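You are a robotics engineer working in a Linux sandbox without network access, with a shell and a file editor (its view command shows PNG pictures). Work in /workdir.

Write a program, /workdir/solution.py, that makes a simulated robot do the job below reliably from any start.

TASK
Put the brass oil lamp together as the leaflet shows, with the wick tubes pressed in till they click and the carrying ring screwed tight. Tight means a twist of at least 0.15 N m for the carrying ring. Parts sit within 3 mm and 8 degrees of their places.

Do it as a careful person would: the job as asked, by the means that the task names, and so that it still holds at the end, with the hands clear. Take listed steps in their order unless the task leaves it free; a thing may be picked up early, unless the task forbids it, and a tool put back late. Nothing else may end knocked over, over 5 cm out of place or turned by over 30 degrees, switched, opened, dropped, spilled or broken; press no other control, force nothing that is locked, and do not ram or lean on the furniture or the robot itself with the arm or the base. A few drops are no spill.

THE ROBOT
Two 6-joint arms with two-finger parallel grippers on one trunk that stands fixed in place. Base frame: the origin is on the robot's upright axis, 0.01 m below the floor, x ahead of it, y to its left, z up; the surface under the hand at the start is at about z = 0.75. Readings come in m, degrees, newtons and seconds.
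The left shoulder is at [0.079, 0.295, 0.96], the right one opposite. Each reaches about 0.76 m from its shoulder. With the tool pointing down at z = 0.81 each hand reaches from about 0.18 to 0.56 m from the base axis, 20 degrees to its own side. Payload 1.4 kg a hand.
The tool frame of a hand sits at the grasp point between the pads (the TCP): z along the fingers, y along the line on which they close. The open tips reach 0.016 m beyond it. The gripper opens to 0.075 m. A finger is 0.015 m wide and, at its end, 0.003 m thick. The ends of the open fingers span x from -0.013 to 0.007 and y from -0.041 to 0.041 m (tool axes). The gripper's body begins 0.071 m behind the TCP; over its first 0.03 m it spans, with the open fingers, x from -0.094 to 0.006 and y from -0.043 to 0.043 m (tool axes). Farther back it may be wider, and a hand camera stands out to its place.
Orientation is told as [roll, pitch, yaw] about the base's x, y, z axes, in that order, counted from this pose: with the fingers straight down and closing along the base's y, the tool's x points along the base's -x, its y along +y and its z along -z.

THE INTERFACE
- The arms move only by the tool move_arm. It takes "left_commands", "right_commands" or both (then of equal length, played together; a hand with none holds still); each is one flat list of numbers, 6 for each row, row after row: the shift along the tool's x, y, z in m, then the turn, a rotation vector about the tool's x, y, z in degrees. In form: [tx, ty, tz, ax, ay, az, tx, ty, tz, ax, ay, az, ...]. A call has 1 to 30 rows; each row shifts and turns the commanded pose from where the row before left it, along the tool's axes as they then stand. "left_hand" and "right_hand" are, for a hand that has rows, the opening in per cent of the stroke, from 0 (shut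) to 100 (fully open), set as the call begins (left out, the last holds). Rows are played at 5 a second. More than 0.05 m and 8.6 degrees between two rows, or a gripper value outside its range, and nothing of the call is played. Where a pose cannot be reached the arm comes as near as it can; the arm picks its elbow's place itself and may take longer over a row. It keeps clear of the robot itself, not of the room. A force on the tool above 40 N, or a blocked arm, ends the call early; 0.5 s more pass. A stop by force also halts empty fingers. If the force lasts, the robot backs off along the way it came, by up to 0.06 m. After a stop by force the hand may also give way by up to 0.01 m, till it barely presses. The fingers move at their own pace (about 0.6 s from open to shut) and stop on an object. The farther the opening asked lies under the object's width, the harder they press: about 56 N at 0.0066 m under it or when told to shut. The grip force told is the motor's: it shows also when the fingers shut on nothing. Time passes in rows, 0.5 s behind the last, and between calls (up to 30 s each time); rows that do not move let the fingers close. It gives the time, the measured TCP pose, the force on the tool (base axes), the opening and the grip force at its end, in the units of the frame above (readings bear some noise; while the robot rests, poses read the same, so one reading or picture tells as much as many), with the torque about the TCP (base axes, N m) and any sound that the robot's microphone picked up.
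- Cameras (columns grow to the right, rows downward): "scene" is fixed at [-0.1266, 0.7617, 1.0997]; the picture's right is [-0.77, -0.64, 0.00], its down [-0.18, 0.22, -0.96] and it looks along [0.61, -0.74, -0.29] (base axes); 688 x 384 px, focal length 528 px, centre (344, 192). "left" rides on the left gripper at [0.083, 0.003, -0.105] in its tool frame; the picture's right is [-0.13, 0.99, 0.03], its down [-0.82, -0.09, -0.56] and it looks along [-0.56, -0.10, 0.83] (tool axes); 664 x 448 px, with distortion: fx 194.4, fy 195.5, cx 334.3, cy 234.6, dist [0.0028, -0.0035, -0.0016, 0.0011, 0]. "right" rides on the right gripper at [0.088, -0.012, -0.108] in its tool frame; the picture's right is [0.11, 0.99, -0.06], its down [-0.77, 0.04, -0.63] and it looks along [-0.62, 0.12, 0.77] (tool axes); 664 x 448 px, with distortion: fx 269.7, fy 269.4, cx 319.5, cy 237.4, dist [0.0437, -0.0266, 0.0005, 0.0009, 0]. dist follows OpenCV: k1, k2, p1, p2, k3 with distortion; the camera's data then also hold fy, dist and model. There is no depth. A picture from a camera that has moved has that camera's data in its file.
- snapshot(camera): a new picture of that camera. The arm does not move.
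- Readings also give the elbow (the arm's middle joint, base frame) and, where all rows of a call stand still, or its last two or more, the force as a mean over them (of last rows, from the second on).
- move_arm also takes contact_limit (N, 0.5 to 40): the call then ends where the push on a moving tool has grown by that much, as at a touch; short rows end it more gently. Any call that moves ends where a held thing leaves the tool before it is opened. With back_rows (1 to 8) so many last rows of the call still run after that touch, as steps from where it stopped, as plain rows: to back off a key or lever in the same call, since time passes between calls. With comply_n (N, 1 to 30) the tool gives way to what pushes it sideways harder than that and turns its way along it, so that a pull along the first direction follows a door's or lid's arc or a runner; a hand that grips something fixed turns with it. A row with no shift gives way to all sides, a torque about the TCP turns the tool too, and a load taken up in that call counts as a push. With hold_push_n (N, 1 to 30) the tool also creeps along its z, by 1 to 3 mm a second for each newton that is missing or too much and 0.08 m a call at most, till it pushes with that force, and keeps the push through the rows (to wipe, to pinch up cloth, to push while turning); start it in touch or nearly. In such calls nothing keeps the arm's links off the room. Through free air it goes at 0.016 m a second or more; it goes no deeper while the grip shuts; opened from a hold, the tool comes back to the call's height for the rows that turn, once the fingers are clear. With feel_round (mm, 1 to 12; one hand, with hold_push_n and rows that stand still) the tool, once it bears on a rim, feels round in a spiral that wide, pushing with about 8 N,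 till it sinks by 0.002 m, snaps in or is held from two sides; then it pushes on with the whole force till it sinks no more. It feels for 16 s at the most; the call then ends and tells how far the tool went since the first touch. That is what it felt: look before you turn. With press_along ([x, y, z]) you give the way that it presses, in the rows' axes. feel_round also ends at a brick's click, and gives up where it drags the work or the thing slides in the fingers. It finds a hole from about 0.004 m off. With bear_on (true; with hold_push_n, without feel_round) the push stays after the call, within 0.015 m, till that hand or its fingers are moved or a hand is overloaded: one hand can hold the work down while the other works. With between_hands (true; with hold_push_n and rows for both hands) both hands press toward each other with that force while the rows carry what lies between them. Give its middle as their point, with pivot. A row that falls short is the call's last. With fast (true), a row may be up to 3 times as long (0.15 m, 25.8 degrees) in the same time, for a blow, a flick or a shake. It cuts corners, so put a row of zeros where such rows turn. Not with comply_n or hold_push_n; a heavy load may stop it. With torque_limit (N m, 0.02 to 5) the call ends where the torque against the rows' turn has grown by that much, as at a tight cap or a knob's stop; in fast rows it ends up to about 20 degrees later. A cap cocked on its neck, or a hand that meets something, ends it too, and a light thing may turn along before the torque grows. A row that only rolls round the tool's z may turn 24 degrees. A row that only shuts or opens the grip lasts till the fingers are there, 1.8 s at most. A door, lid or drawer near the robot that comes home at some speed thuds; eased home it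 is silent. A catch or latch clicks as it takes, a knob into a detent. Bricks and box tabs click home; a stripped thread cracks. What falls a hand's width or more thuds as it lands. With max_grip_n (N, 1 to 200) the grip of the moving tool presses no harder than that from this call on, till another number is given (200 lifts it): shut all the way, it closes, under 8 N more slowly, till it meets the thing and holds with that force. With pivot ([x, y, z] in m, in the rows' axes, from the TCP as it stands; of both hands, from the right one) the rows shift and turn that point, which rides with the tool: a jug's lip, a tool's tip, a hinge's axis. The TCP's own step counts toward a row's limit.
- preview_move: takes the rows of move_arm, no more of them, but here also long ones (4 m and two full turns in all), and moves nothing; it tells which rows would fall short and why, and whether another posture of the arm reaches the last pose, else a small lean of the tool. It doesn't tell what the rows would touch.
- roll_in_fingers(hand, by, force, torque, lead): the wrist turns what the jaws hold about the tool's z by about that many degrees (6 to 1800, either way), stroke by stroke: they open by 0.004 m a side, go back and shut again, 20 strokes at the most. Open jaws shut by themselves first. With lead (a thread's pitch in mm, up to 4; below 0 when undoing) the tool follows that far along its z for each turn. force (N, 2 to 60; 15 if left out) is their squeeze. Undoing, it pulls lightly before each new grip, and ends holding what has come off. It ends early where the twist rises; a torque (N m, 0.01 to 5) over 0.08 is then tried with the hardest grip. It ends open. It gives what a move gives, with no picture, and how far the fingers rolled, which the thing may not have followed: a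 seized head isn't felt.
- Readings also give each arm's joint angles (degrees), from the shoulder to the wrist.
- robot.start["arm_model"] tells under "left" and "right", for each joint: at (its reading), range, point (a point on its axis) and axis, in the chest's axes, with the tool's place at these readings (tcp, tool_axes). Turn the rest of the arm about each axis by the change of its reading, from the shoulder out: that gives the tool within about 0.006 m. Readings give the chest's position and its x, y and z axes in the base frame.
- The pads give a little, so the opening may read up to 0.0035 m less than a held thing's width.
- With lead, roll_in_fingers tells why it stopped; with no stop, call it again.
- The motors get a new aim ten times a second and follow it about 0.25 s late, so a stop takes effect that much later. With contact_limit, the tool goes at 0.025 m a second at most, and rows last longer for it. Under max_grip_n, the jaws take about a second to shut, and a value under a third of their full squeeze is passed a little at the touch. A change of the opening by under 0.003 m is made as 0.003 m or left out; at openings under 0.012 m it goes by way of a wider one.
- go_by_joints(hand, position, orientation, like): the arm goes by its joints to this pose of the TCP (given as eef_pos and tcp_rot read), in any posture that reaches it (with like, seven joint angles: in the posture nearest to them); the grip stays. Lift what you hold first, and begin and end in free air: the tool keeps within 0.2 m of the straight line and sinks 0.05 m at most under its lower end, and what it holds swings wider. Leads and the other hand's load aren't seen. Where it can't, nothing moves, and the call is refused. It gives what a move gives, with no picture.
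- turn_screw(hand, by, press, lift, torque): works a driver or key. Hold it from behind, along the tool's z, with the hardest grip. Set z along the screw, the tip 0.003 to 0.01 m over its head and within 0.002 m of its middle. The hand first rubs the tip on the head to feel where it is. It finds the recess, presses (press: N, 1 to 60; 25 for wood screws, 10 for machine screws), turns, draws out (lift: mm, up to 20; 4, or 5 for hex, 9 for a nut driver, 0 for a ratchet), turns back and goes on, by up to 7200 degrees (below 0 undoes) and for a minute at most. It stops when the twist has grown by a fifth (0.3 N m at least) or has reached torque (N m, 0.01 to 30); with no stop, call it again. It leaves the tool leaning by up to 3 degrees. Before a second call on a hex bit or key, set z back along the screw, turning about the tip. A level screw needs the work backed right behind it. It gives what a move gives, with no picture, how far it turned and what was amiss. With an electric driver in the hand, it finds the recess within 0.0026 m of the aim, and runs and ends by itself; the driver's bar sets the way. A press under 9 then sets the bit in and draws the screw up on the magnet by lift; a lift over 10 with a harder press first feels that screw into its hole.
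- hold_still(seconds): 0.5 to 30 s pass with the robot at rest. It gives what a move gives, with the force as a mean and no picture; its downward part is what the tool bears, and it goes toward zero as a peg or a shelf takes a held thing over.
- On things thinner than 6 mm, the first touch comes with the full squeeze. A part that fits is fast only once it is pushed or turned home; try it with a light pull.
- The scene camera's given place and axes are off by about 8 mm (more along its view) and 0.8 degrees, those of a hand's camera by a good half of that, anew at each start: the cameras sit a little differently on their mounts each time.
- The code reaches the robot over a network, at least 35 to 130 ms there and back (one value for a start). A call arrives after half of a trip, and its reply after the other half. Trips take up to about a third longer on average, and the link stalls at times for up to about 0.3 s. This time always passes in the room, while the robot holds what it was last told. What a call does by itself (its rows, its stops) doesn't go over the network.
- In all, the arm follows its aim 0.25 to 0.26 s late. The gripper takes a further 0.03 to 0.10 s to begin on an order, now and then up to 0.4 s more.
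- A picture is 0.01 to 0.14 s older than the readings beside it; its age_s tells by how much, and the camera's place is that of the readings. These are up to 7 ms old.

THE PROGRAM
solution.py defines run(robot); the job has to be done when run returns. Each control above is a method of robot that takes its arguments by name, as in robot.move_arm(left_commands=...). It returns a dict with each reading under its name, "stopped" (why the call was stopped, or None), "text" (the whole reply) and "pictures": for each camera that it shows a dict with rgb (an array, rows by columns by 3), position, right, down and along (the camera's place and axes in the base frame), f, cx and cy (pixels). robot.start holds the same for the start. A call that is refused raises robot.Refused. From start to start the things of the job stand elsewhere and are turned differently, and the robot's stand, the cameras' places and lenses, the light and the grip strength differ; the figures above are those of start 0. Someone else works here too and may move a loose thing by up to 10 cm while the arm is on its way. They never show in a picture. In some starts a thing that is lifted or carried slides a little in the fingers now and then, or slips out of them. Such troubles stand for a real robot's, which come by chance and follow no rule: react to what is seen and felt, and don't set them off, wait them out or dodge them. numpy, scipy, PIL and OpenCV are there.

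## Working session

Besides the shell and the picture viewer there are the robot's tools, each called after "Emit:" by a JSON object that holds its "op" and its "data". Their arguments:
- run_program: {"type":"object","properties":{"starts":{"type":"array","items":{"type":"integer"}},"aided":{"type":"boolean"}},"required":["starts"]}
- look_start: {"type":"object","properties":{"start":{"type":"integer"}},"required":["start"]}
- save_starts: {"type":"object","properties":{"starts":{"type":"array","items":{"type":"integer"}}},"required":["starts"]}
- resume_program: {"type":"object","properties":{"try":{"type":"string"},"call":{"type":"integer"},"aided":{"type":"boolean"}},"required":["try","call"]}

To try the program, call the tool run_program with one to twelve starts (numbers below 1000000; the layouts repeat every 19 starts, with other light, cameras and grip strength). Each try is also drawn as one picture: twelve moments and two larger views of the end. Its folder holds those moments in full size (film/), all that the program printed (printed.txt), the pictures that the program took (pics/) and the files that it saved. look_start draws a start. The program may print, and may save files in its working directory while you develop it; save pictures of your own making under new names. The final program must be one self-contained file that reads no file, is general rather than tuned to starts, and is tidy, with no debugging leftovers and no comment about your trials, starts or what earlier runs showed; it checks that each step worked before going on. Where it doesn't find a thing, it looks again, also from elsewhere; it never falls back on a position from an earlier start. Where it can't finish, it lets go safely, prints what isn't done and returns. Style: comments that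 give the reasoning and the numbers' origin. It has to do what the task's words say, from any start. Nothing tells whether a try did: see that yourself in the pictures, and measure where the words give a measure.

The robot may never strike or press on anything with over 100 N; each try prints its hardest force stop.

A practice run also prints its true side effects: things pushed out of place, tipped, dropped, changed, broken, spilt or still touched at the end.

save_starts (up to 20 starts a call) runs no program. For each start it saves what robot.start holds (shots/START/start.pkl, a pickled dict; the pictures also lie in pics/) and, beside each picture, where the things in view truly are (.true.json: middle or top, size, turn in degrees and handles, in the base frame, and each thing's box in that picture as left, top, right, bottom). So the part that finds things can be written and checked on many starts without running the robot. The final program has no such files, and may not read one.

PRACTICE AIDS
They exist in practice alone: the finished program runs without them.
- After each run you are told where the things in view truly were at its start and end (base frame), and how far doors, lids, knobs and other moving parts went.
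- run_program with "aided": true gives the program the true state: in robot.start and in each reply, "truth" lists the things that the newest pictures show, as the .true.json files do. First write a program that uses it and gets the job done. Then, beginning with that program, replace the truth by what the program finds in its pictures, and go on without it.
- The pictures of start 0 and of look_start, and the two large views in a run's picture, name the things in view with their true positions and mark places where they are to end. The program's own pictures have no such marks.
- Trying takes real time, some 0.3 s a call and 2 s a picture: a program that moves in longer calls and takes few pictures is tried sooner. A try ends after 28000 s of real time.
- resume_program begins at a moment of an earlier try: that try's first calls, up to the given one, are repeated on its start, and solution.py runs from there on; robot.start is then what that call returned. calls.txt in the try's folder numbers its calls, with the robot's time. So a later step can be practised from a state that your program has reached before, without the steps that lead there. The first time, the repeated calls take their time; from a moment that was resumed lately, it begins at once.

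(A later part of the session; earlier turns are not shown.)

```bash
cd /workdir && cat src/30_*.py src/35_*.py
```

```text
# ---------------------------------------------------------------- pictures

def picture_pose(picture):
    u, _, v = np.linalg.svd(np.array([picture[k] for k in ("right", "down", "along")], float).T)
    return pose(picture["position"], u @ v)


def sample(image, pixels):
    """The image's values at any array of pixel positions."""
    flat = np.float32(np.clip(pixels, -9, 2000)).reshape(-1, 2)
    padded = np.resize(flat, (len(flat) // 1024 + 1, 1024, 2))
    values = cv2.remap(image, padded, None, cv2.INTER_LINEAR, borderMode=cv2.BORDER_REPLICATE)
    return np.float32(values.reshape(-1, *image.shape[2:])[:len(flat)]).reshape(pixels.shape[:-1] + image.shape[2:])


class View:
    """One picture and the true pose T of its camera (x right, y down, z along)."""

    def __init__(self, picture, arm=None, q=None, slack=None, opening=STROKE):
        self.rgb = np.ascontiguousarray(picture["rgb"], np.uint8)
        self.focal = np.array([picture["f"], picture.get("fy", picture["f"])], float)
        self.centre = np.array([picture["cx"], picture["cy"]]) - 0.5   # told from the pixels' corner
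        self.dist = np.array(picture.get("dist", np.zeros(5)), float)
        self.size = np.array(self.rgb.shape[1::-1])
        self.arm, self.q, self.slack, self.opening = arm, q, slack, opening
        self.T = arm.camera_model(q, slack)[0] if arm else picture_pose(picture)
        self.bearings = self.descriptors = self.blur = None
        self.hiders = []   # other pieces of the robot, each with its pose

    @property
    def place(self):
        return self.T[:3, 3]

    @property
    def tool(self):
        return self.T @ inv(self.arm.camera_mount())

    @property
    def hands(self):
        return hand_solids(self.tool, self.opening) + self.hiders

    def classify(self):
        """Tells brass and bare table (0 to 255) by their hues against the table's own, which
        takes out the camera's cast. Brass, even where it mirrors the table, lacks blue; wood
        does too, but only by 0.55 of what it has in red."""
        smooth = cv2.GaussianBlur(self.rgb, (0, 0), 0.6)
        r, g, b = cv2.split(np.log((smooth + np.float32(4)) / np.float32(self.arm.table_colour + 4)))
        red, yellow = r - g, g - b
        brass = np.clip((yellow - 0.55 * np.maximum(red, 0) - 0.08) / 0.12, 0, 1)
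        bare = np.clip(np.minimum(np.minimum(0.15 - red, 0.14 - np.abs(yellow)), 0.12 - 0.2 * g) / 0.06, 0, 1)
        # A white gleam is brass too if brass surrounds it.
        count, gleams = cv2.connectedComponents(np.uint8((g > 0.6) & (brass < 0.9)))
        around = cv2.dilate(np.uint16(gleams), np.ones((3, 3), np.uint8))[gleams == 0]
        share = np.bincount(around, brass[gleams == 0], count) / (np.bincount(around, minlength=count) + 1)
        brass[(share > 0.45)[gleams] & (gleams > 0)] = 1
        self.colour, self.bare = np.dstack([smooth, np.uint8(255 * brass)]), np.uint8(255 * bare)

    def panned(self, pixels):
        view = copy.copy(self)
        view.centre = self.centre + pixels
        return view

    def pixels(self, local):
        """Pixels of points in the camera's axes. What is behind it lands far outside."""
        n = local[..., :2] / np.maximum(local[..., 2:], 1e-4)
        k1, k2, p1, p2, _ = self.dist
        inner = n / np.maximum(1, norm(n, axis=-1, keepdims=True) / self.corner())
        x, y = inner[..., 0], inner[..., 1]
        r2 = x * x + y * y
        skew = np.stack([2 * p1 * x * y + p2 * (r2 + 2 * x * x), p1 * (r2 + 2 * y * y) + 2 * p2 * x * y], -1)
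        return (n * (1 + k1 * r2 + k2 * r2 * r2)[..., None] + skew) * self.focal + self.centre

    def corner(self):
        """The distortion's formula holds out to the picture's corners only."""
        return 0.55 * np.hypot(*self.size) / self.focal[0]

    def project(self, points):
        return self.pixels((np.asarray(points, float) - self.place) @ self.T[:3, :3])

    def inside(self, pixels, margin=2):
        return np.all((pixels >= margin) & (pixels <= self.size - 1 - margin), -1)

    def local_rays(self, pixels):
        local = np.ones(np.shape(pixels)[:-1] + (3,))
        local[..., :2] = (pixels - self.centre) / self.focal
        for _ in range(8):
            local[..., :2] += (pixels - self.pixels(local)) / self.focal
        return unit(local)

    def rays(self, pixels):
        return self.local_rays(pixels) @ self.T[:3, :3].T

    def at_height(self, pixels, z):
        rays = self.rays(pixels)
        return self.place + rays * (z - self.place[2]) / np.minimum(rays[..., 2:], -1e-3)

    def shadow(self, solids, grow=0):
        """Which pixels these solids, each with its pose, cover."""
        mask = np.zeros(self.rgb.shape[:2], np.uint8)
        for solid, T in solids:
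            for lump in solid.lumps:
                local = apply(inv(self.T) @ T, lump)
                if local[:, 2].min() > 0.005:
                    cv2.fillConvexPoly(mask, cv2.convexHull(np.int32(16 * self.pixels(local))), 1, shift=4)
        return cv2.dilate(mask, np.ones((2 * grow + 1,) * 2, np.uint8)) > 0

    def own_hand(self, grow):
        return self.shadow(self.hands, grow)

    def find_features(self):
        sift = cv2.SIFT_create(900, contrastThreshold=0.015, enable_precise_upscale=True)
        points, found = sift.detectAndCompute(self.rgb, np.uint8(~self.own_hand(8)))
        found = np.zeros((0, 128), np.float32) if found is None else found
        self.descriptors = np.sqrt(found / np.maximum(found.sum(1, keepdims=True), 1))
        self.bearings = self.local_rays(np.reshape([p.pt for p in points], (-1, 2)))
        # A feature is placed to a quarter of a pixel plus a twentieth of its size.
        self.blur = np.array([0.25 + 0.05 * p.size for p in points]) / self.focal[0]
# ------------------------------------------------------------- calibration
# The readings are degrees off, but the room stands still: the errors are those
# with which the same features, seen from many postures, fall on the same spots.

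def match_pair(a, b, tolerance, ratio):
    """Indices of features of two views that look alike and whose rays nearly meet."""
    likeness = a.descriptors @ b.descriptors.T
    i, j = np.nonzero(likeness > 0.86)
    ra, rb = a.bearings[i] @ a.T[:3, :3].T, b.bearings[j] @ b.T[:3, :3].T
    line = unit(b.place - a.place)
    na, nb = cross(line, ra), cross(line, rb)
    miss = np.abs((na * rb).sum(1)) / np.sqrt((na ** 2 + nb ** 2).sum(1) / 2)
    parallax = np.arccos(np.clip(rb @ line, -1, 1)) - np.arccos(np.clip(ra @ line, -1, 1))
    keep = (miss < tolerance) & ((na * nb).sum(1) > 0) & (parallax > -tolerance) & ((ra * rb).sum(1) > 0.7)
    i, j = i[keep], j[keep]
    distance = np.sqrt(2 - 2 * np.minimum(likeness[i, j], 1))
    keep = np.ones(len(i), bool)
    for index in (i, j):   # tiles repeat: a match has to beat its rivals on both sides
        best, rival = np.full((2, max(likeness.shape)), 0.55)
        np.minimum.at(best, index, distance)
        np.minimum.at(rival, index, np.where(distance > best[index], distance, 1))
        keep &= distance < ratio * rival[index]
    return i[keep], j[keep]


def rows_to_sparse(values, columns, width):
    rows = np.repeat(np.arange(len(values)), values.shape[1])
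    return sparse.csr_matrix((values.ravel(), (rows, columns.ravel())), shape=(len(values), width))


def sighting_terms(places, axes, points, bearings):
    """Misses of points against their bearings, with derivatives by point and camera pose."""
    offset = points - places
    local = np.einsum("...ab,...a->...b", axes, offset)
    seen = local[:, :2] / local[:, 2:]
    by_local = np.concatenate([np.tile(np.eye(2), (len(seen), 1, 1)), -seen[..., None]], 2)
    by_point = by_local / local[:, 2, None, None] @ np.swapaxes(axes, -1, -2)
    by_pose = np.concatenate([-by_point, cross(by_point, offset[:, None])], 2)
    return seen - bearings[:, :2] / bearings[:, 2:], by_point, by_pose


class Landmarks:
    """Features of the room with their places, from which a hand's camera tells its pose."""

    # What the error model leaves unexplained in each joint (rad).
    LEFT_OVER = np.array([.0013, .0007, .0008, .001, .0011, .001])

    def __init__(self, views, rough):
        self.views = views
        self.arms = list(dict.fromkeys(v.arm for v in views))
        self.extra = np.zeros((len(views), 6))
        for view in views:
            if view.bearings is None:
                view.find_features()
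        self.first = np.cumsum([0] + [len(v.blur) for v in views])
        self.owner = np.repeat(np.arange(len(views)), np.diff(self.first))
        self.bearings = np.vstack([v.bearings for v in views])
        self.blur = np.concatenate([v.blur for v in views])
        if rough:   # two cameras, each up to 6 degrees off
            self.fit_pairs(self.match(0.14, 0.72), np.geomspace(0.08, 0.006, 20))
        pairs = self.match(0.02, 0.8)
        misses = self.fit_pairs(pairs, [0.01, 0.01] + [0.005] * 4)
        self.triangulate(pairs[np.abs(misses) < 0.005])
        self.adjust_bundle()
        self.descriptors = np.vstack([v.descriptors for v in views])[self.feature]
        del self.views

    def poses(self, features):
        T = np.array([v.T for v in self.views])[self.owner[features]]
        return T[:, :3, 3], T[:, :3, :3]

    def rays(self, features):
        places, axes = self.poses(features)
        return places, np.einsum("nab,nb->na", axes, self.bearings[features])

    def match(self, tolerance, ratio):
        pairs = [np.zeros((0, 2), int)]
        for (m, a), (n, b) in itertools.combinations(enumerate(self.views), 2):
            if 0.02 < norm(a.place - b.place) < 0.45:
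                i, j = match_pair(a, b, tolerance, ratio)
                if len(i) >= 6:
                    pairs.append(np.c_[self.first[m] + i, self.first[n] + j])
        pairs = np.vstack(pairs)
        if len(pairs) < 200:
            raise Failed("too few features in the pictures to calibrate the arms")
        return pairs

    def improve(self, hessian, gradient):
        """A Gauss-Newton step on the arms' errors, from the cost's derivatives by the views' poses."""
        count, spread = len(self.views), ERROR_SPREAD.ravel()
        shared = len(spread) * len(self.arms)
        D = np.zeros((count, 6, shared + 6 * count))
        for k, view in enumerate(self.views):
            _, by_errors, J = view.arm.camera_model(view.q, view.slack, self.extra[k])
            at = len(spread) * self.arms.index(view.arm)
            D[k, :, at:at + len(spread)] = by_errors * spread
            D[k, :, shared + 6 * k:shared + 6 * k + 6] = J * self.LEFT_OVER
        D = D.reshape(6 * count, -1)
        now = np.r_[np.ravel([(a.errors - ERROR_MEAN) / np.maximum(ERROR_SPREAD, 1e-9) for a in self.arms]),
                    np.ravel(self.extra / self.LEFT_OVER)]
        hessian, gradient = D.T @ hessian @ D + np.eye(len(now)), D.T @ gradient + now
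        for k, arm in enumerate(self.arms):   # over the work, the fingertips are only some millimetres off
            q = arm.inverse(hand_pose((0.38, arm.root[1] / 2, 0.82), 0, 0))
            camera, by_errors, _ = arm.camera_model(q, 0.0)
            tip = arm.true_pose(q)[:3, 3]
            by_errors[:, 6:12] = 0
            A = (by_errors[:3] + np.cross(by_errors[3:].T, tip - camera[:3, 3]).T) * spread / 0.003
            own = slice(k * len(spread), (k + 1) * len(spread))
            hessian[own, own] += A.T @ A
            gradient[own] += A.T @ (tip - arm.forward(q)[:3, 3]) / 0.003
        step = -np.linalg.solve(hessian, gradient)
        for arm, change in zip(self.arms, step[:shared].reshape((-1,) + ERROR_SPREAD.shape)):
            arm.errors = arm.errors + change * ERROR_SPREAD
        self.extra += step[shared:].reshape(-1, 6) * self.LEFT_OVER
        for view, extra in zip(self.views, self.extra):
            view.T = view.arm.camera_model(view.q, view.slack, extra)[0]
        return D @ step

    def fit_pairs(self, pairs, scales):
        """Makes the rays of matched features meet, heeding ever fewer that miss widely."""
        columns = (6 * self.owner[pairs][..., None] + np.arange(6)).reshape(-1, 12)
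        for scale in scales:
            (pa, a), (pb, b) = self.rays(pairs[:, 0]), self.rays(pairs[:, 1])
            line = pb - pa
            size = np.sqrt((cross(line, a) ** 2 + cross(line, b) ** 2).sum(1, keepdims=True) / 2)
            miss = (cross(a, b) * line).sum(1, keepdims=True) / size
            by_line = cross(a, b) / size - miss * line / (line ** 2).sum(1, keepdims=True)
            weight = 1 / (1 + (miss / scale) ** 2) / scale
            J = np.c_[-by_line, cross(a, cross(b, line)) / size, by_line, cross(b, cross(line, a)) / size]
            J = rows_to_sparse(J * weight, columns, 6 * len(self.views))
            self.improve((J.T @ J).toarray(), J.T @ (miss * weight)[:, 0])
        return miss[:, 0]

    def triangulate(self, pairs):
        links = sparse.csr_matrix((np.ones(len(pairs)), pairs.T), shape=(len(self.owner),) * 2)
        links = (links + links.T).tocsr()
        degree = np.diff(links.indptr)
        places, rays = self.rays(np.arange(len(degree)))
        free, points, tracks = degree > 0, [], []
        for seed in np.argsort(-degree)[:np.sum(degree > 1)]:
            if not free[seed]:
                continue
            track = links[seed].indices
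            track = np.union1d(track, links[track].indices)
            track = track[free[track]]
            across = np.eye(3) - rays[track, :, None] * rays[track, None]
            miss = np.zeros(len(track))
            for _ in range(6):
                weighted = across / (1 + (miss / 0.004) ** 2)[:, None, None]
                point = np.linalg.solve(weighted.sum(0) + 1e-10 * np.eye(3),
                                        np.einsum("nab,nb->a", weighted, places[track]))
                miss = norm(unit(point - places[track]) - rays[track], axis=1)
            track = track[miss < 0.008]
            if len(track) >= 3 and (rays[track] @ rays[track].T).min() < 0.99:
                free[track] = False
                points.append(point)
                tracks.append(track)
        if len(points) < 50:
            raise Failed("too few features in the pictures to calibrate the arms")
        self.points, self.feature = np.array(points), np.concatenate(tracks)
        self.point_of = np.repeat(np.arange(len(tracks)), [len(t) for t in tracks])

    def adjust_bundle(self):
        blur = self.blur[self.feature]
        pose_columns = np.repeat(6 * self.owner[self.feature, None] + np.arange(6), 2, 0)
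        point_columns = np.repeat(3 * self.point_of[:, None] + np.arange(3), 2, 0)
        count = len(self.points)
        for _ in range(6):
            miss, by_point, by_pose = sighting_terms(*self.poses(self.feature), self.points[self.point_of],
                                                     self.bearings[self.feature])
            weight = 1 / np.sqrt(blur ** 2 + (miss ** 2).sum(1) / 2)[:, None]
            by_point, by_pose, miss = by_point * weight[..., None], by_pose * weight[..., None], miss * weight
            A = rows_to_sparse(by_pose.reshape(-1, 6), pose_columns, 6 * len(self.views))
            B = rows_to_sparse(by_point.reshape(-1, 3), point_columns, 3 * count)
            blocks = np.tile(10 * np.eye(3), (count, 1, 1))
            np.add.at(blocks, self.point_of, np.swapaxes(by_point, 1, 2) @ by_point)
            self.doubt = np.linalg.inv(blocks)
            doubt = sparse.bsr_matrix((self.doubt, np.arange(count), np.arange(count + 1)))
            mixed, pull = A.T @ B, B.T @ miss.ravel()
            step = self.improve((A.T @ A - mixed @ doubt @ mixed.T).toarray(),
                                A.T @ miss.ravel() - mixed @ (doubt @ pull))
            self.points -= (doubt @ (pull + mixed.T @ step)).reshape(-1, 3)

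    def locate(self, view):
        """Corrects a new view's pose by the landmarks; returns the correction of each joint."""
        view.find_features()
        expected = unit(apply(inv(view.T), self.points))[self.point_of]
        near = cKDTree(expected).sparse_distance_matrix(cKDTree(view.bearings), 0.025, output_type="ndarray")
        likeness = (self.descriptors[near["i"]] * view.descriptors[near["j"]]).sum(1)
        near = near[np.argsort(-likeness)[:np.sum(likeness > 0.9)]]
        near = near[np.unique(near["j"], return_index=True)[1]]
        index, feature = self.point_of[near["i"]], near["j"]
        extra = np.zeros(6)
        for slackness in (8, 4, 2, 1.5, 1.5, 1.5) if len(index) >= 10 else ():
            T, _, J = view.arm.camera_model(view.q, view.slack, extra)
            miss, by_point, by_pose = sighting_terms(T[:3, 3], T[:3, :3], self.points[index], view.bearings[feature])
            variance = view.blur[feature] ** 2 + np.einsum("nia,nab,nib->n", by_point, self.doubt[index], by_point)
            weight = 1 / np.sqrt(variance) / (1 + (miss ** 2).sum(1) / variance / slackness ** 2)
            A = (by_pose * weight[:, None, None]).reshape(-1, 6) @ J
            prior = 1 / (1.5 * self.LEFT_OVER) ** 2
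            extra -= np.linalg.solve(A.T @ A + np.diag(prior), A.T @ (miss * weight[:, None]).ravel() + prior * extra)
        view.T = view.arm.camera_model(view.q, view.slack, extra)[0]
        view.support = len(index)
        return extra
```

```bash
cd /workdir && cat src/40_*.py src/45_*.py src/50_*.py
```

```text
# ------------------------------------------------------------------ motion

class Arm(Kinematics):
    """One arm and its hand. Poses are true ones, joint angles are as read.

    A joint is a soft spring with dry friction: it slides only while its aim leads it by
    more than its lag, and sticks otherwise. So joints that are to move get that lead,
    and the others are aimed at where they stand, which leaves them still."""

    STIFFNESS = np.array([80, 80, 80, 10, 10, 10.0])                 # N m / rad
    LAG = np.array([.0075, .005, 0, .011, .0135, .0133])             # rad, unloaded
    LAG_BY_LOAD = np.array([0, .00235, .00325, .006, .010, 0])       # rad / N m
    SAG_BY_LOAD = np.array([0, -.0007, 0, 0, -.014, 0])              # rad / N m
    # Steps finer than a stick-slip jump are made by taps of one row. A tap moves a joint
    # by TAP_GAIN of what it has beyond the lag and TAP_FLOOR.
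    TAP_FLOOR = np.array([.010, .016, .012, .011, .007, .006])
    TAP_GAIN = np.array([.4, .75, 1.0, .42, .4, .4])

    def __init__(self, name, rig):
        super().__init__(name, rig.robot.start)
        self.rig = rig
        self.slack = np.zeros(6)
        self.tap_floor = np.array([self.TAP_FLOOR] * 2)
        self.aim = self.held = None
        self.read(rig.robot.start)

    def read(self, reply):
        self.q = self.read_joints(reply)
        self.opening = reply[self.name + "_opening"]
        self.force = np.array(reply[self.name + "_ft_force"])
        self.twist = reply[self.name + "_torque"][2]
        if self.held:
            self.held.T = self.tool @ self.held.in_hand

    @property
    def tool(self):
        return self.true_pose(self.q, self.slack)

    def friction(self, q):
        """The middle of each joint's sticking band (as a lead of the aim), and its half width."""
        torque, load = self.gravity(q), self.held.mass * self.load_per_kg(q) if self.held else 0
        return self.SAG_BY_LOAD * torque - load / self.STIFFNESS, self.LAG + self.LAG_BY_LOAD * np.abs(torque + load)

    def load_per_kg(self, q):
        return -9.81 * self.jacobian(q, apply(self.held.in_hand, self.held.shape.middle))[2]

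    def weigh(self, goal):
        """Corrects the held part's mass by how far the joints have sagged from where they were sent."""
        sag = self.load_per_kg(self.q) / self.STIFFNESS
        self.held.mass += sag @ (self.q - self.joints_for(goal)) / (sag @ sag + (0.003 / (0.3 * self.held.mass)) ** 2)

    def anchor(self):
        """Rows add up and their roundings with them; this sets the aim anew, to where the arm is."""
        aim = self.forward(self.q + self.friction(self.q)[0])
        angles = Rotation.from_matrix(aim[:3, :3] @ DOWN).as_euler("xyz", degrees=True)
        try:
            self.rig.call("go_by_joints", hand=self.name, position=aim[:3, 3].tolist(), orientation=angles.tolist())
            self.aim = aim
        except self.rig.robot.Refused:   # the old aim holds; after a stop, that is the measured pose
            self.aim = self.forward(self.q) if self.aim is None else self.aim

    def play(self, aims, opening=None, **options):
        """Aims the joints at these angles, one row each. Tells whether a torque limit cut it short."""
        if self.aim is None:
            self.anchor()
        rows = []
        for q in aims:
            start, end = self.aim, self.forward(np.clip(q, self.low + 0.005, self.high - 0.005))
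            step = step_between(start, end)
            count = int(max(norm(step[:3]) / 0.049, norm(step[3:]) / rad(8.5))) + 1
            for k in range(count):
                row = inv(self.aim) @ nudged(start, step * (k + 1) / count)
                rows.append(np.r_[row[:3, 3].round(4), deg(rotvec(row[:3, :3])).round(2)])
                self.aim = self.aim @ pose(rows[-1][:3], rot(rad(rows[-1][3:])))
        if opening is not None:
            options[self.name + "_hand"] = float(np.clip(100 * opening / STROKE, 0, 100))
        for part in np.array_split(rows, -(-len(rows) // 30)):
            reply = self.rig.call("move_arm", **{self.name + "_commands": part.ravel().tolist()}, **options)
            if reply["stopped"] or "out of reach" in reply["text"]:
                self.aim, why = None, reply["stopped"] or "out of reach"
                if "torque grew" in why:
                    return True
                raise Failed(f"the {self.name} arm was stopped: {why}")
        return False

    def follow(self, path, rest=1, **options):
        """Takes the joints along a path, one row for each of its points."""
        path = np.vstack([self.q, path])
        moves = np.ptp(path, axis=0) > 0.003   # less than that is under the least jump
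        way, aims = np.zeros(6), []
        for before, q in zip(path, path[1:]):
            way = np.where(np.abs(q - before) > 1e-5, np.sign(q - before), way) * moves
            self.slack = np.clip(self.slack + (q - before) * moves / self.errors[3], -1, 1)
            middle, lag = self.friction(q)
            aims.append(np.where(moves, q, self.q) + middle + way * lag)
        return self.play(aims + aims[-1:] * rest, **options)

    def close(self, squeeze, opening=0.0):
        """Closes the fingers, and waits till they stand."""
        for _ in range(5):
            before = self.opening
            self.follow([self.q], 2, opening=opening, max_grip_n=squeeze)
            if before - self.opening < MM:
                return

    def sweep(self, start, goal):
        """The path that is straight in the joints, in rows of 0.045 m and 8 degrees at most."""
        marks = [self.forward(start + (goal - start) * t) for t in np.linspace(0, 1, 5)]
        steps = np.array([step_between(a, b) for a, b in zip(marks, marks[1:])])
        count = int(4 * max(norm(steps[:, :3], axis=1).max() / 0.045, norm(steps[:, 3:], axis=1).max() / rad(8))) + 1
        shares = np.cumsum(np.r_[0.5, np.ones(count - 1), 0.5, 0.2])
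        return start + np.outer(shares / shares[-1], goal - start)

    def line(self, goal, pace=0.012):
        """The joints' path for a straight move at about pace (m a row); None if out of reach."""
        start = self.true_pose(self.q)
        step = step_between(start, goal)
        count = int(max(norm(step[:3]), 0.2 * norm(step[3:])) / pace) + 2
        path = self.joints_for(nudged(start, np.outer(1 - np.linspace(1, 0, count + 1)[1:] ** 1.4, step)))
        return path if self.leeway(path).min() > rad(1) else None

    def glide(self, goal, pace=0.012, **options):
        path = self.line(goal, pace)
        if path is None:
            raise Failed(f"a straight move is out of the {self.name} arm's reach")
        return self.follow(path, **options)

    def tap(self, steps):
        """Moves joints by a few thousandths of a radian, and learns how hard to tap them."""
        before, way = self.q, np.sign(steps)
        middle, lag = self.friction(before)
        at = (np.int32(way > 0), np.arange(6))
        wide = np.abs(steps) > 0.014
        rest = before + middle + wide * (steps + way * lag)
        extra = np.abs(steps) / self.TAP_GAIN
        self.play([before + middle, np.where(wide, rest, rest + way * (lag + self.tap_floor[at] + extra)), rest])
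        moved = (self.q - before) * way
        lesson = np.where(moved < 4e-4, np.minimum(extra, 0.004), 0.35 * (extra - moved / self.TAP_GAIN))
        self.tap_floor[at] = np.clip(self.tap_floor[at] + lesson * np.abs(way) * ~wide,
                                     self.TAP_FLOOR - 0.02, self.TAP_FLOOR + 0.03)
        self.slack = np.clip(self.slack + way * np.maximum(moved, 0) / self.errors[3], -1, 1)

    def push(self, point, force):
        """Presses with a force (N) at a point of the tool that already bears on something, and eases
        off. Each joint is led by just what its spring needs, so the push has no sideways part."""
        torque = self.jacobian(self.q + self.errors[0], point)[:3].T @ force
        middle, lag = self.friction(self.q)
        lead = torque / self.STIFFNESS + lag * np.tanh(torque / 2)
        self.play(self.q + middle + np.outer(np.r_[np.linspace(0.1, 1, 8), 1, 1, 1, np.linspace(0.8, 0, 5)], lead))

    def trim(self, point, goal, across, along=0.0015, tries=10):
        """Brings a point of the tool to a goal, within a level and an upright tolerance.

        The wrist's joints have the shortest levers and do what they can, the shoulder
        the rest. Tells whether it got there."""
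        self.tap_floor += 0.5 * (self.TAP_FLOOR - self.tap_floor)   # the lessons hold nearby only
        weight = np.array([1, 1, (across / along) ** 2])
        for attempt in range(tries + 1):
            miss = goal - apply(self.tool, point)
            if norm(miss[:2]) <= across and abs(miss[2]) <= along:
                return True
            J = self.jacobian(self.q + self.errors[0], point)[:3]
            for joints in ((0, 0, 0, 1, 1, 0), (0, 1, 0, 1, 1, 0)):
                A = J * joints
                steps = np.linalg.solve(A.T * weight @ A + 0.02 ** 2 * np.eye(6), A.T * weight @ miss)
                if weight @ (miss - J @ steps) ** 2 < (0.8 * across) ** 2:
                    break
            steps[np.abs(steps) * norm(J, axis=0) < 0.5 * min(across, along)] = 0
            if attempt == tries or not steps.any():
                return False
            self.tap(steps * min(1, 0.06 / np.abs(steps).max()))


class Rig:
    """The robot: both arms, their cameras and the microphone."""

    def __init__(self, robot):
        self.robot = robot
        self.arms = [Arm(name, self) for name in ("left", "right")]
        self.landmarks = None
        self.heard = set()

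    def call(self, control, **arguments):
        reply = getattr(self.robot, control)(**arguments)
        for arm in self.arms:
            arm.read(reply)
        self.heard.update(re.findall("[a-z]+", str(reply.get("heard") or "")))
        return reply

    def other(self, arm):
        return self.arms[arm is self.arms[0]]

    def look(self, arm):
        picture = self.robot.snapshot(camera=arm.name)["pictures"][arm.name]
        view = View(picture, arm, arm.q, arm.slack, arm.opening)
        if self.landmarks:
            other = self.other(arm)
            view.hiders = hand_solids(other.tool, other.opening) + [(CAMERA, other.tool), (STAND, np.eye(4))]
            self.landmarks.locate(view)
            view.classify()
        return view
# ---------------------------------------------------------------- planning

class Space:
    """The room that one arm has, with its present load, among points and over the table."""

    ROOMY = 0.025   # kept in travel: a moving arm cuts corners by up to 15 mm

    def __init__(self, arm, points, floor, load, other_posture):
        self.arm, self.floor = arm, floor
        self.tree = cKDTree(points, balanced_tree=False)
        self.load = np.zeros((0, 4)) if load is None else np.c_[load, np.full(len(load), MM)]
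        other = arm.rig.other(arm)
        centres, radii = other.balls(other_posture, hand_balls(other.opening))
        shell = unit(np.delete(grid(*[(-1, 0, 1)] * 3), 13, 0))
        self.other = cKDTree((centres[:, None] + radii[:, None, None] * shell).reshape(-1, 3))

    def distance(self, points, limit):
        return np.minimum(self.tree.query(points, distance_upper_bound=limit)[0],
                          self.other.query(points, distance_upper_bound=limit + 0.01)[0] - 0.01)

    def clearance(self, q, opening=None, enough=ROOMY):
        """The least gap at each of these postures; gaps over enough are not told apart. In travel,
        height counts for a third, which keeps the hand over any part that is not yet known."""
        hand = np.vstack([hand_balls(self.arm.opening if opening is None else opening), self.load])
        centres, radii = self.arm.balls(q, hand)
        gaps = np.empty(centres.shape[:-1])
        for kind in (radii < 0.008, radii >= 0.008):
            gaps[..., kind] = self.distance(centres[..., kind, :], radii[kind].max() + enough)
        height = (centres[..., 2] - radii - self.floor) / (3 if enough == self.ROOMY else 1)
        return np.minimum(np.minimum(gaps - radii, height).min(-1), enough)

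    def passable(self, start, goal, opening):
        """Whether a sweep is free. Where an end is tight, the gap has to grow away from it."""
        count = 2 * len(self.arm.sweep(start, goal)) + 1
        shares = (1 - np.cos(np.linspace(0, np.pi, count))) / 2
        path = start + np.outer(shares, goal - start)
        if self.clearance(path[count // 6::count // 3], opening, 0.002).min() <= 0:
            return False
        gaps, way = self.clearance(path, opening), 0.015 * (count - 5) * shares
        wanted = np.minimum(gaps[0] + 0.12 * way, gaps[-1] + 0.12 * way[::-1])
        return np.all(gaps >= np.minimum(0.8 * self.ROOMY, wanted - 0.2 * np.abs(wanted)))

    def stopovers(self, goal, opening, scatter):
        """Free postures that a route may lead through: raised ones, and some scattered round its ends."""
        start = self.arm.q
        lifts = [(0, -a, b, a - b - c, 0, 0) for a, b, c in
                 ((.12, 0, 0), (.25, -.05, 0), (.3, .3, 0), (.4, -.2, .3), (.7, .3, .1), (.7, -.1, .5), (0, -.4, .3))]
        nodes = [start + share * (goal - start) + lift for share in (0, 0.5, 1) for lift in lifts]
        nodes += [end + scatter * np.random.randn(6) for end in (start, goal) for _ in range(60) if scatter]
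        nodes = np.clip(nodes, np.maximum(self.arm.low + 0.03, [-9, -0.6, 0.5, -9, -9, -9]), self.arm.high - 0.03)
        return nodes[self.clearance(nodes, opening) >= 0.8 * self.ROOMY]

    def route(self, goal, opening, scatter):
        """The postures through which to sweep to a goal; None if it is blocked."""
        nodes = np.vstack([self.arm.q, goal, self.stopovers(goal, opening, scatter), PARK])
        lengths = norm((nodes[:, None] - nodes) * JOINT_COST, axis=2) + 0.05
        free = set()
        for _ in range(3 * len(nodes)):
            total, before = sparse.csgraph.dijkstra(lengths, indices=0, return_predecessors=True)
            if np.isinf(total[1]):
                break
            chain = [1]
            while chain[0]:
                chain.insert(0, before[chain[0]])
            for a, b in zip(chain, chain[1:]):
                if (a, b) not in free and not self.passable(nodes[a], nodes[b], opening):
                    lengths[a, b] = np.inf
                    break
                free.add((a, b))
            else:
                return nodes[chain]
        return None

    def travel(self, goal, opening=None, scatter=0):
        """Goes to a posture, setting the fingers on the way. Tells whether there was a way."""
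        stops = self.route(goal, max(self.arm.opening, opening or 0), scatter)
        if stops is not None:
            self.arm.anchor()
            self.arm.follow(np.vstack([self.arm.sweep(a, b) for a, b in zip(stops, stops[1:])]), 2, opening=opening)
        return stops is not None
# ---------------------------------------------------------------- fitting
# A thing's pose is the one at which its shape's edges fall on edges in the pictures.

class Outline:
    """The edges of a thing that a view should show, and the picture's edges near them."""

    STEP = 0.5   # pixels between the samples across an edge
    TONES = np.array([[1 / 3, 1 / 3, 1 / 3], [1, 0, -1], [1, -1, 0]])   # hue counts more than gleam

    def __init__(self, view, thing, solids, reach, focus=None):
        shape, T = thing.shape, thing.T
        eye = apply(inv(T), view.place)
        distance = norm(view.place - (thing.middle if focus is None else focus))
        edges = shape.edges(eye, max(2 * distance / view.focal[0], shape.radius / 40 * (focus is None)))
        near = slice(None) if focus is None else norm(apply(T, edges[0]) - focus, axis=1) < 0.06
        points, along, outward, rim = (values[near] for values in edges)
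        probes = points + 0.1 * MM * outward
        hit = shape.first_hit(eye, probes)
        seen = (hit > 1 - 0.5 * MM / distance) & view.inside(view.project(apply(T, points)), 4)
        for solid, U in solids + view.hands:
            if U is not T and seen.any():
                local = inv(U) @ T
                seen[seen] = solid.first_hit(apply(local, eye), apply(local, probes[seen])) > 1 - 1.5 * MM / distance
        self.view, self.points, self.outer = view, apply(T, points[seen]), (np.isinf(hit) & rim)[seen]
        self.pixels = view.project(self.points)
        slope = np.stack([view.project(self.points + 1e-5 * axis) - self.pixels for axis in np.eye(3)], -1) / 1e-5
        tangent = np.einsum("nia,na->ni", slope, along[seen] @ T[:3, :3].T)
        self.normal = unit(tangent[:, ::-1] * (1, -1))
        across = cross(along[seen], points[seen] - eye)
        across *= np.sign((across * outward[seen]).sum(1))[:, None]
        self.by_shift = np.einsum("ni,nia->na", self.normal, slope)
        flip = np.where((self.by_shift * (across @ T[:3, :3].T)).sum(1) < 0, -1, 1)[:, None]
        self.normal, self.by_shift = self.normal * flip, self.by_shift * flip
        self.find_edges(reach)

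    def find_edges(self, reach):
        """Each peak of the change in colour is a candidate: the likelier, the stronger it is
        and, on the outer outline, the more it looks like the end of brass."""
        steps = np.arange(-np.ceil(reach) - 3, np.ceil(reach) + 3.1, self.STEP)
        spots = self.pixels[:, None] + self.normal[:, None] * steps[:, None]
        aside = self.normal[:, None, ::-1] * (0.7, -0.7)
        colour = (sample(self.view.colour, spots + aside) + sample(self.view.colour, spots - aside)) / 2
        tones, brass = colour[..., :3] @ self.TONES.T, colour[..., 3] / 255
        change = norm(tones[:, 4:-2] - tones[:, 2:-4], axis=2)
        before, here, after = change[:, :-2], change[:, 1:-1], change[:, 2:]
        peak = (here > before) & (here >= after)
        drop = np.clip(brass[:, :-8] - brass[:, 8:], 0, 1)
        strength = peak * here ** 2 / (here ** 2 + 9 ** 2)
        merit = strength * np.where(self.outer[:, None], 0.25 + 0.75 * drop, 0.3)
        offsets = steps[4:-4] + self.STEP * peak * (before - after) / (2 * (before + after - 2 * here) - 1e-9)
        best = np.argsort(-merit, 1)[:, :6]
        self.offsets, self.merit = np.take_along_axis(offsets, best, 1), np.take_along_axis(merit, best, 1)
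        # Shapes are true to about 0.3 mm.
        width = np.hypot(0.7, 0.3 * MM * norm(self.by_shift, axis=1, keepdims=True))
        near = np.exp(-0.5 * (offsets / width) ** 2)
        self.support, self.contrast = ((values * near).max(1)[self.outer] for values in (merit, strength))


def freedom(shift=0.0, lift=0.0, tilt=0.0, yaw=0.0, size=0.0):
    """Columns by which a thing may typically be off: three shifts, three turns, and its size."""
    return np.diag([shift, shift, lift, tilt, tilt, yaw, size])


def fit(views, groups, others=(), start=0.004, focus=None):
    """Moves groups of things to where the views show them.

    A group is a list of things that move as one, and its freedom. start is how far off edges
    may be at first.
    Each view may itself be a little off, which cancels between things that it shows together.
    Returns for each group its outlines, and the covariance of its middle's step."""
    solids = lambda: [(t.body, t.T) for t in dict.fromkeys([*others, *(t for things, _ in groups for t in things)])]
    first = np.cumsum([2 * len(views)] + [play.shape[1] for _, play in groups])
    state, middles = np.zeros(first[-1]), [things[0].middle if focus is None else focus for things, _ in groups]
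    ranges = np.array([norm(view.place - middles[0]) for view in views])
    zoom = np.array([view.focal[0] for view in views]) / ranges
    wobble = zoom * np.hypot(0.5 * MM, 0.002 * ranges)
    for share in (1, 0.5, 0.2, 0):
        outlines, rows = [[] for _ in groups], []
        for (g, (things, play)), (v, view) in itertools.product(enumerate(groups), enumerate(views)):
            slack = 0.6 * max(1, start * zoom[v] / 0.6) ** share
            view = view.panned(state[2 * v:2 * v + 2] * wobble[v])
            for thing in things:
                outline = Outline(view, thing, solids(), 2 * slack, focus)
                A = np.zeros((len(outline.points), len(state)))
                A[:, 2 * v:2 * v + 2] = outline.normal * wobble[v]
                lever, pull = outline.points - middles[g], outline.by_shift
                A[:, first[g]:first[g + 1]] = np.c_[pull, cross(lever, pull), (lever * pull).sum(1)] @ play
                outlines[g].append(outline)
                rows.append((A, outline.offsets, outline.merit, np.full((len(A), 1), slack)))
        A, offsets, merit, slack = (np.vstack(column) for column in zip(*rows))
        change = np.zeros(len(state))
        for tighter in (1, 0.85, 0.7, 0.6, 0.5, 0.5):
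            width = np.maximum(0.6, slack * tighter)
            miss = offsets - (A @ change)[:, None]
            weight = merit * np.exp(-0.5 * (miss / width) ** 2)
            # Neighbouring samples share their faults, so each counts for a quarter.
            weight /= (0.15 + weight.sum(1, keepdims=True)) * 4 * width ** 2
            hessian = A.T * weight.sum(1) @ A + np.eye(len(state))
            change += np.linalg.solve(hessian, A.T @ (weight * miss).sum(1) - state - change)
        state += change
        for g, (things, play) in enumerate(groups):
            step = play @ change[first[g]:first[g + 1]]
            for thing in things:
                T = turned(thing.T, step[3:6], middles[g])
                thing.T = shifted(T, step[:3] + step[6] * (T[:3, 3] - middles[g]))
                thing.scale = round(thing.scale + step[6], 3)
            middles[g] = middles[g] + step[:3]
    doubt = np.linalg.inv(hessian)
    return [(found, play @ doubt[a:b, a:b] @ play.T)
            for found, (_, play), a, b in zip(outlines, groups, first, first[1:])]
```

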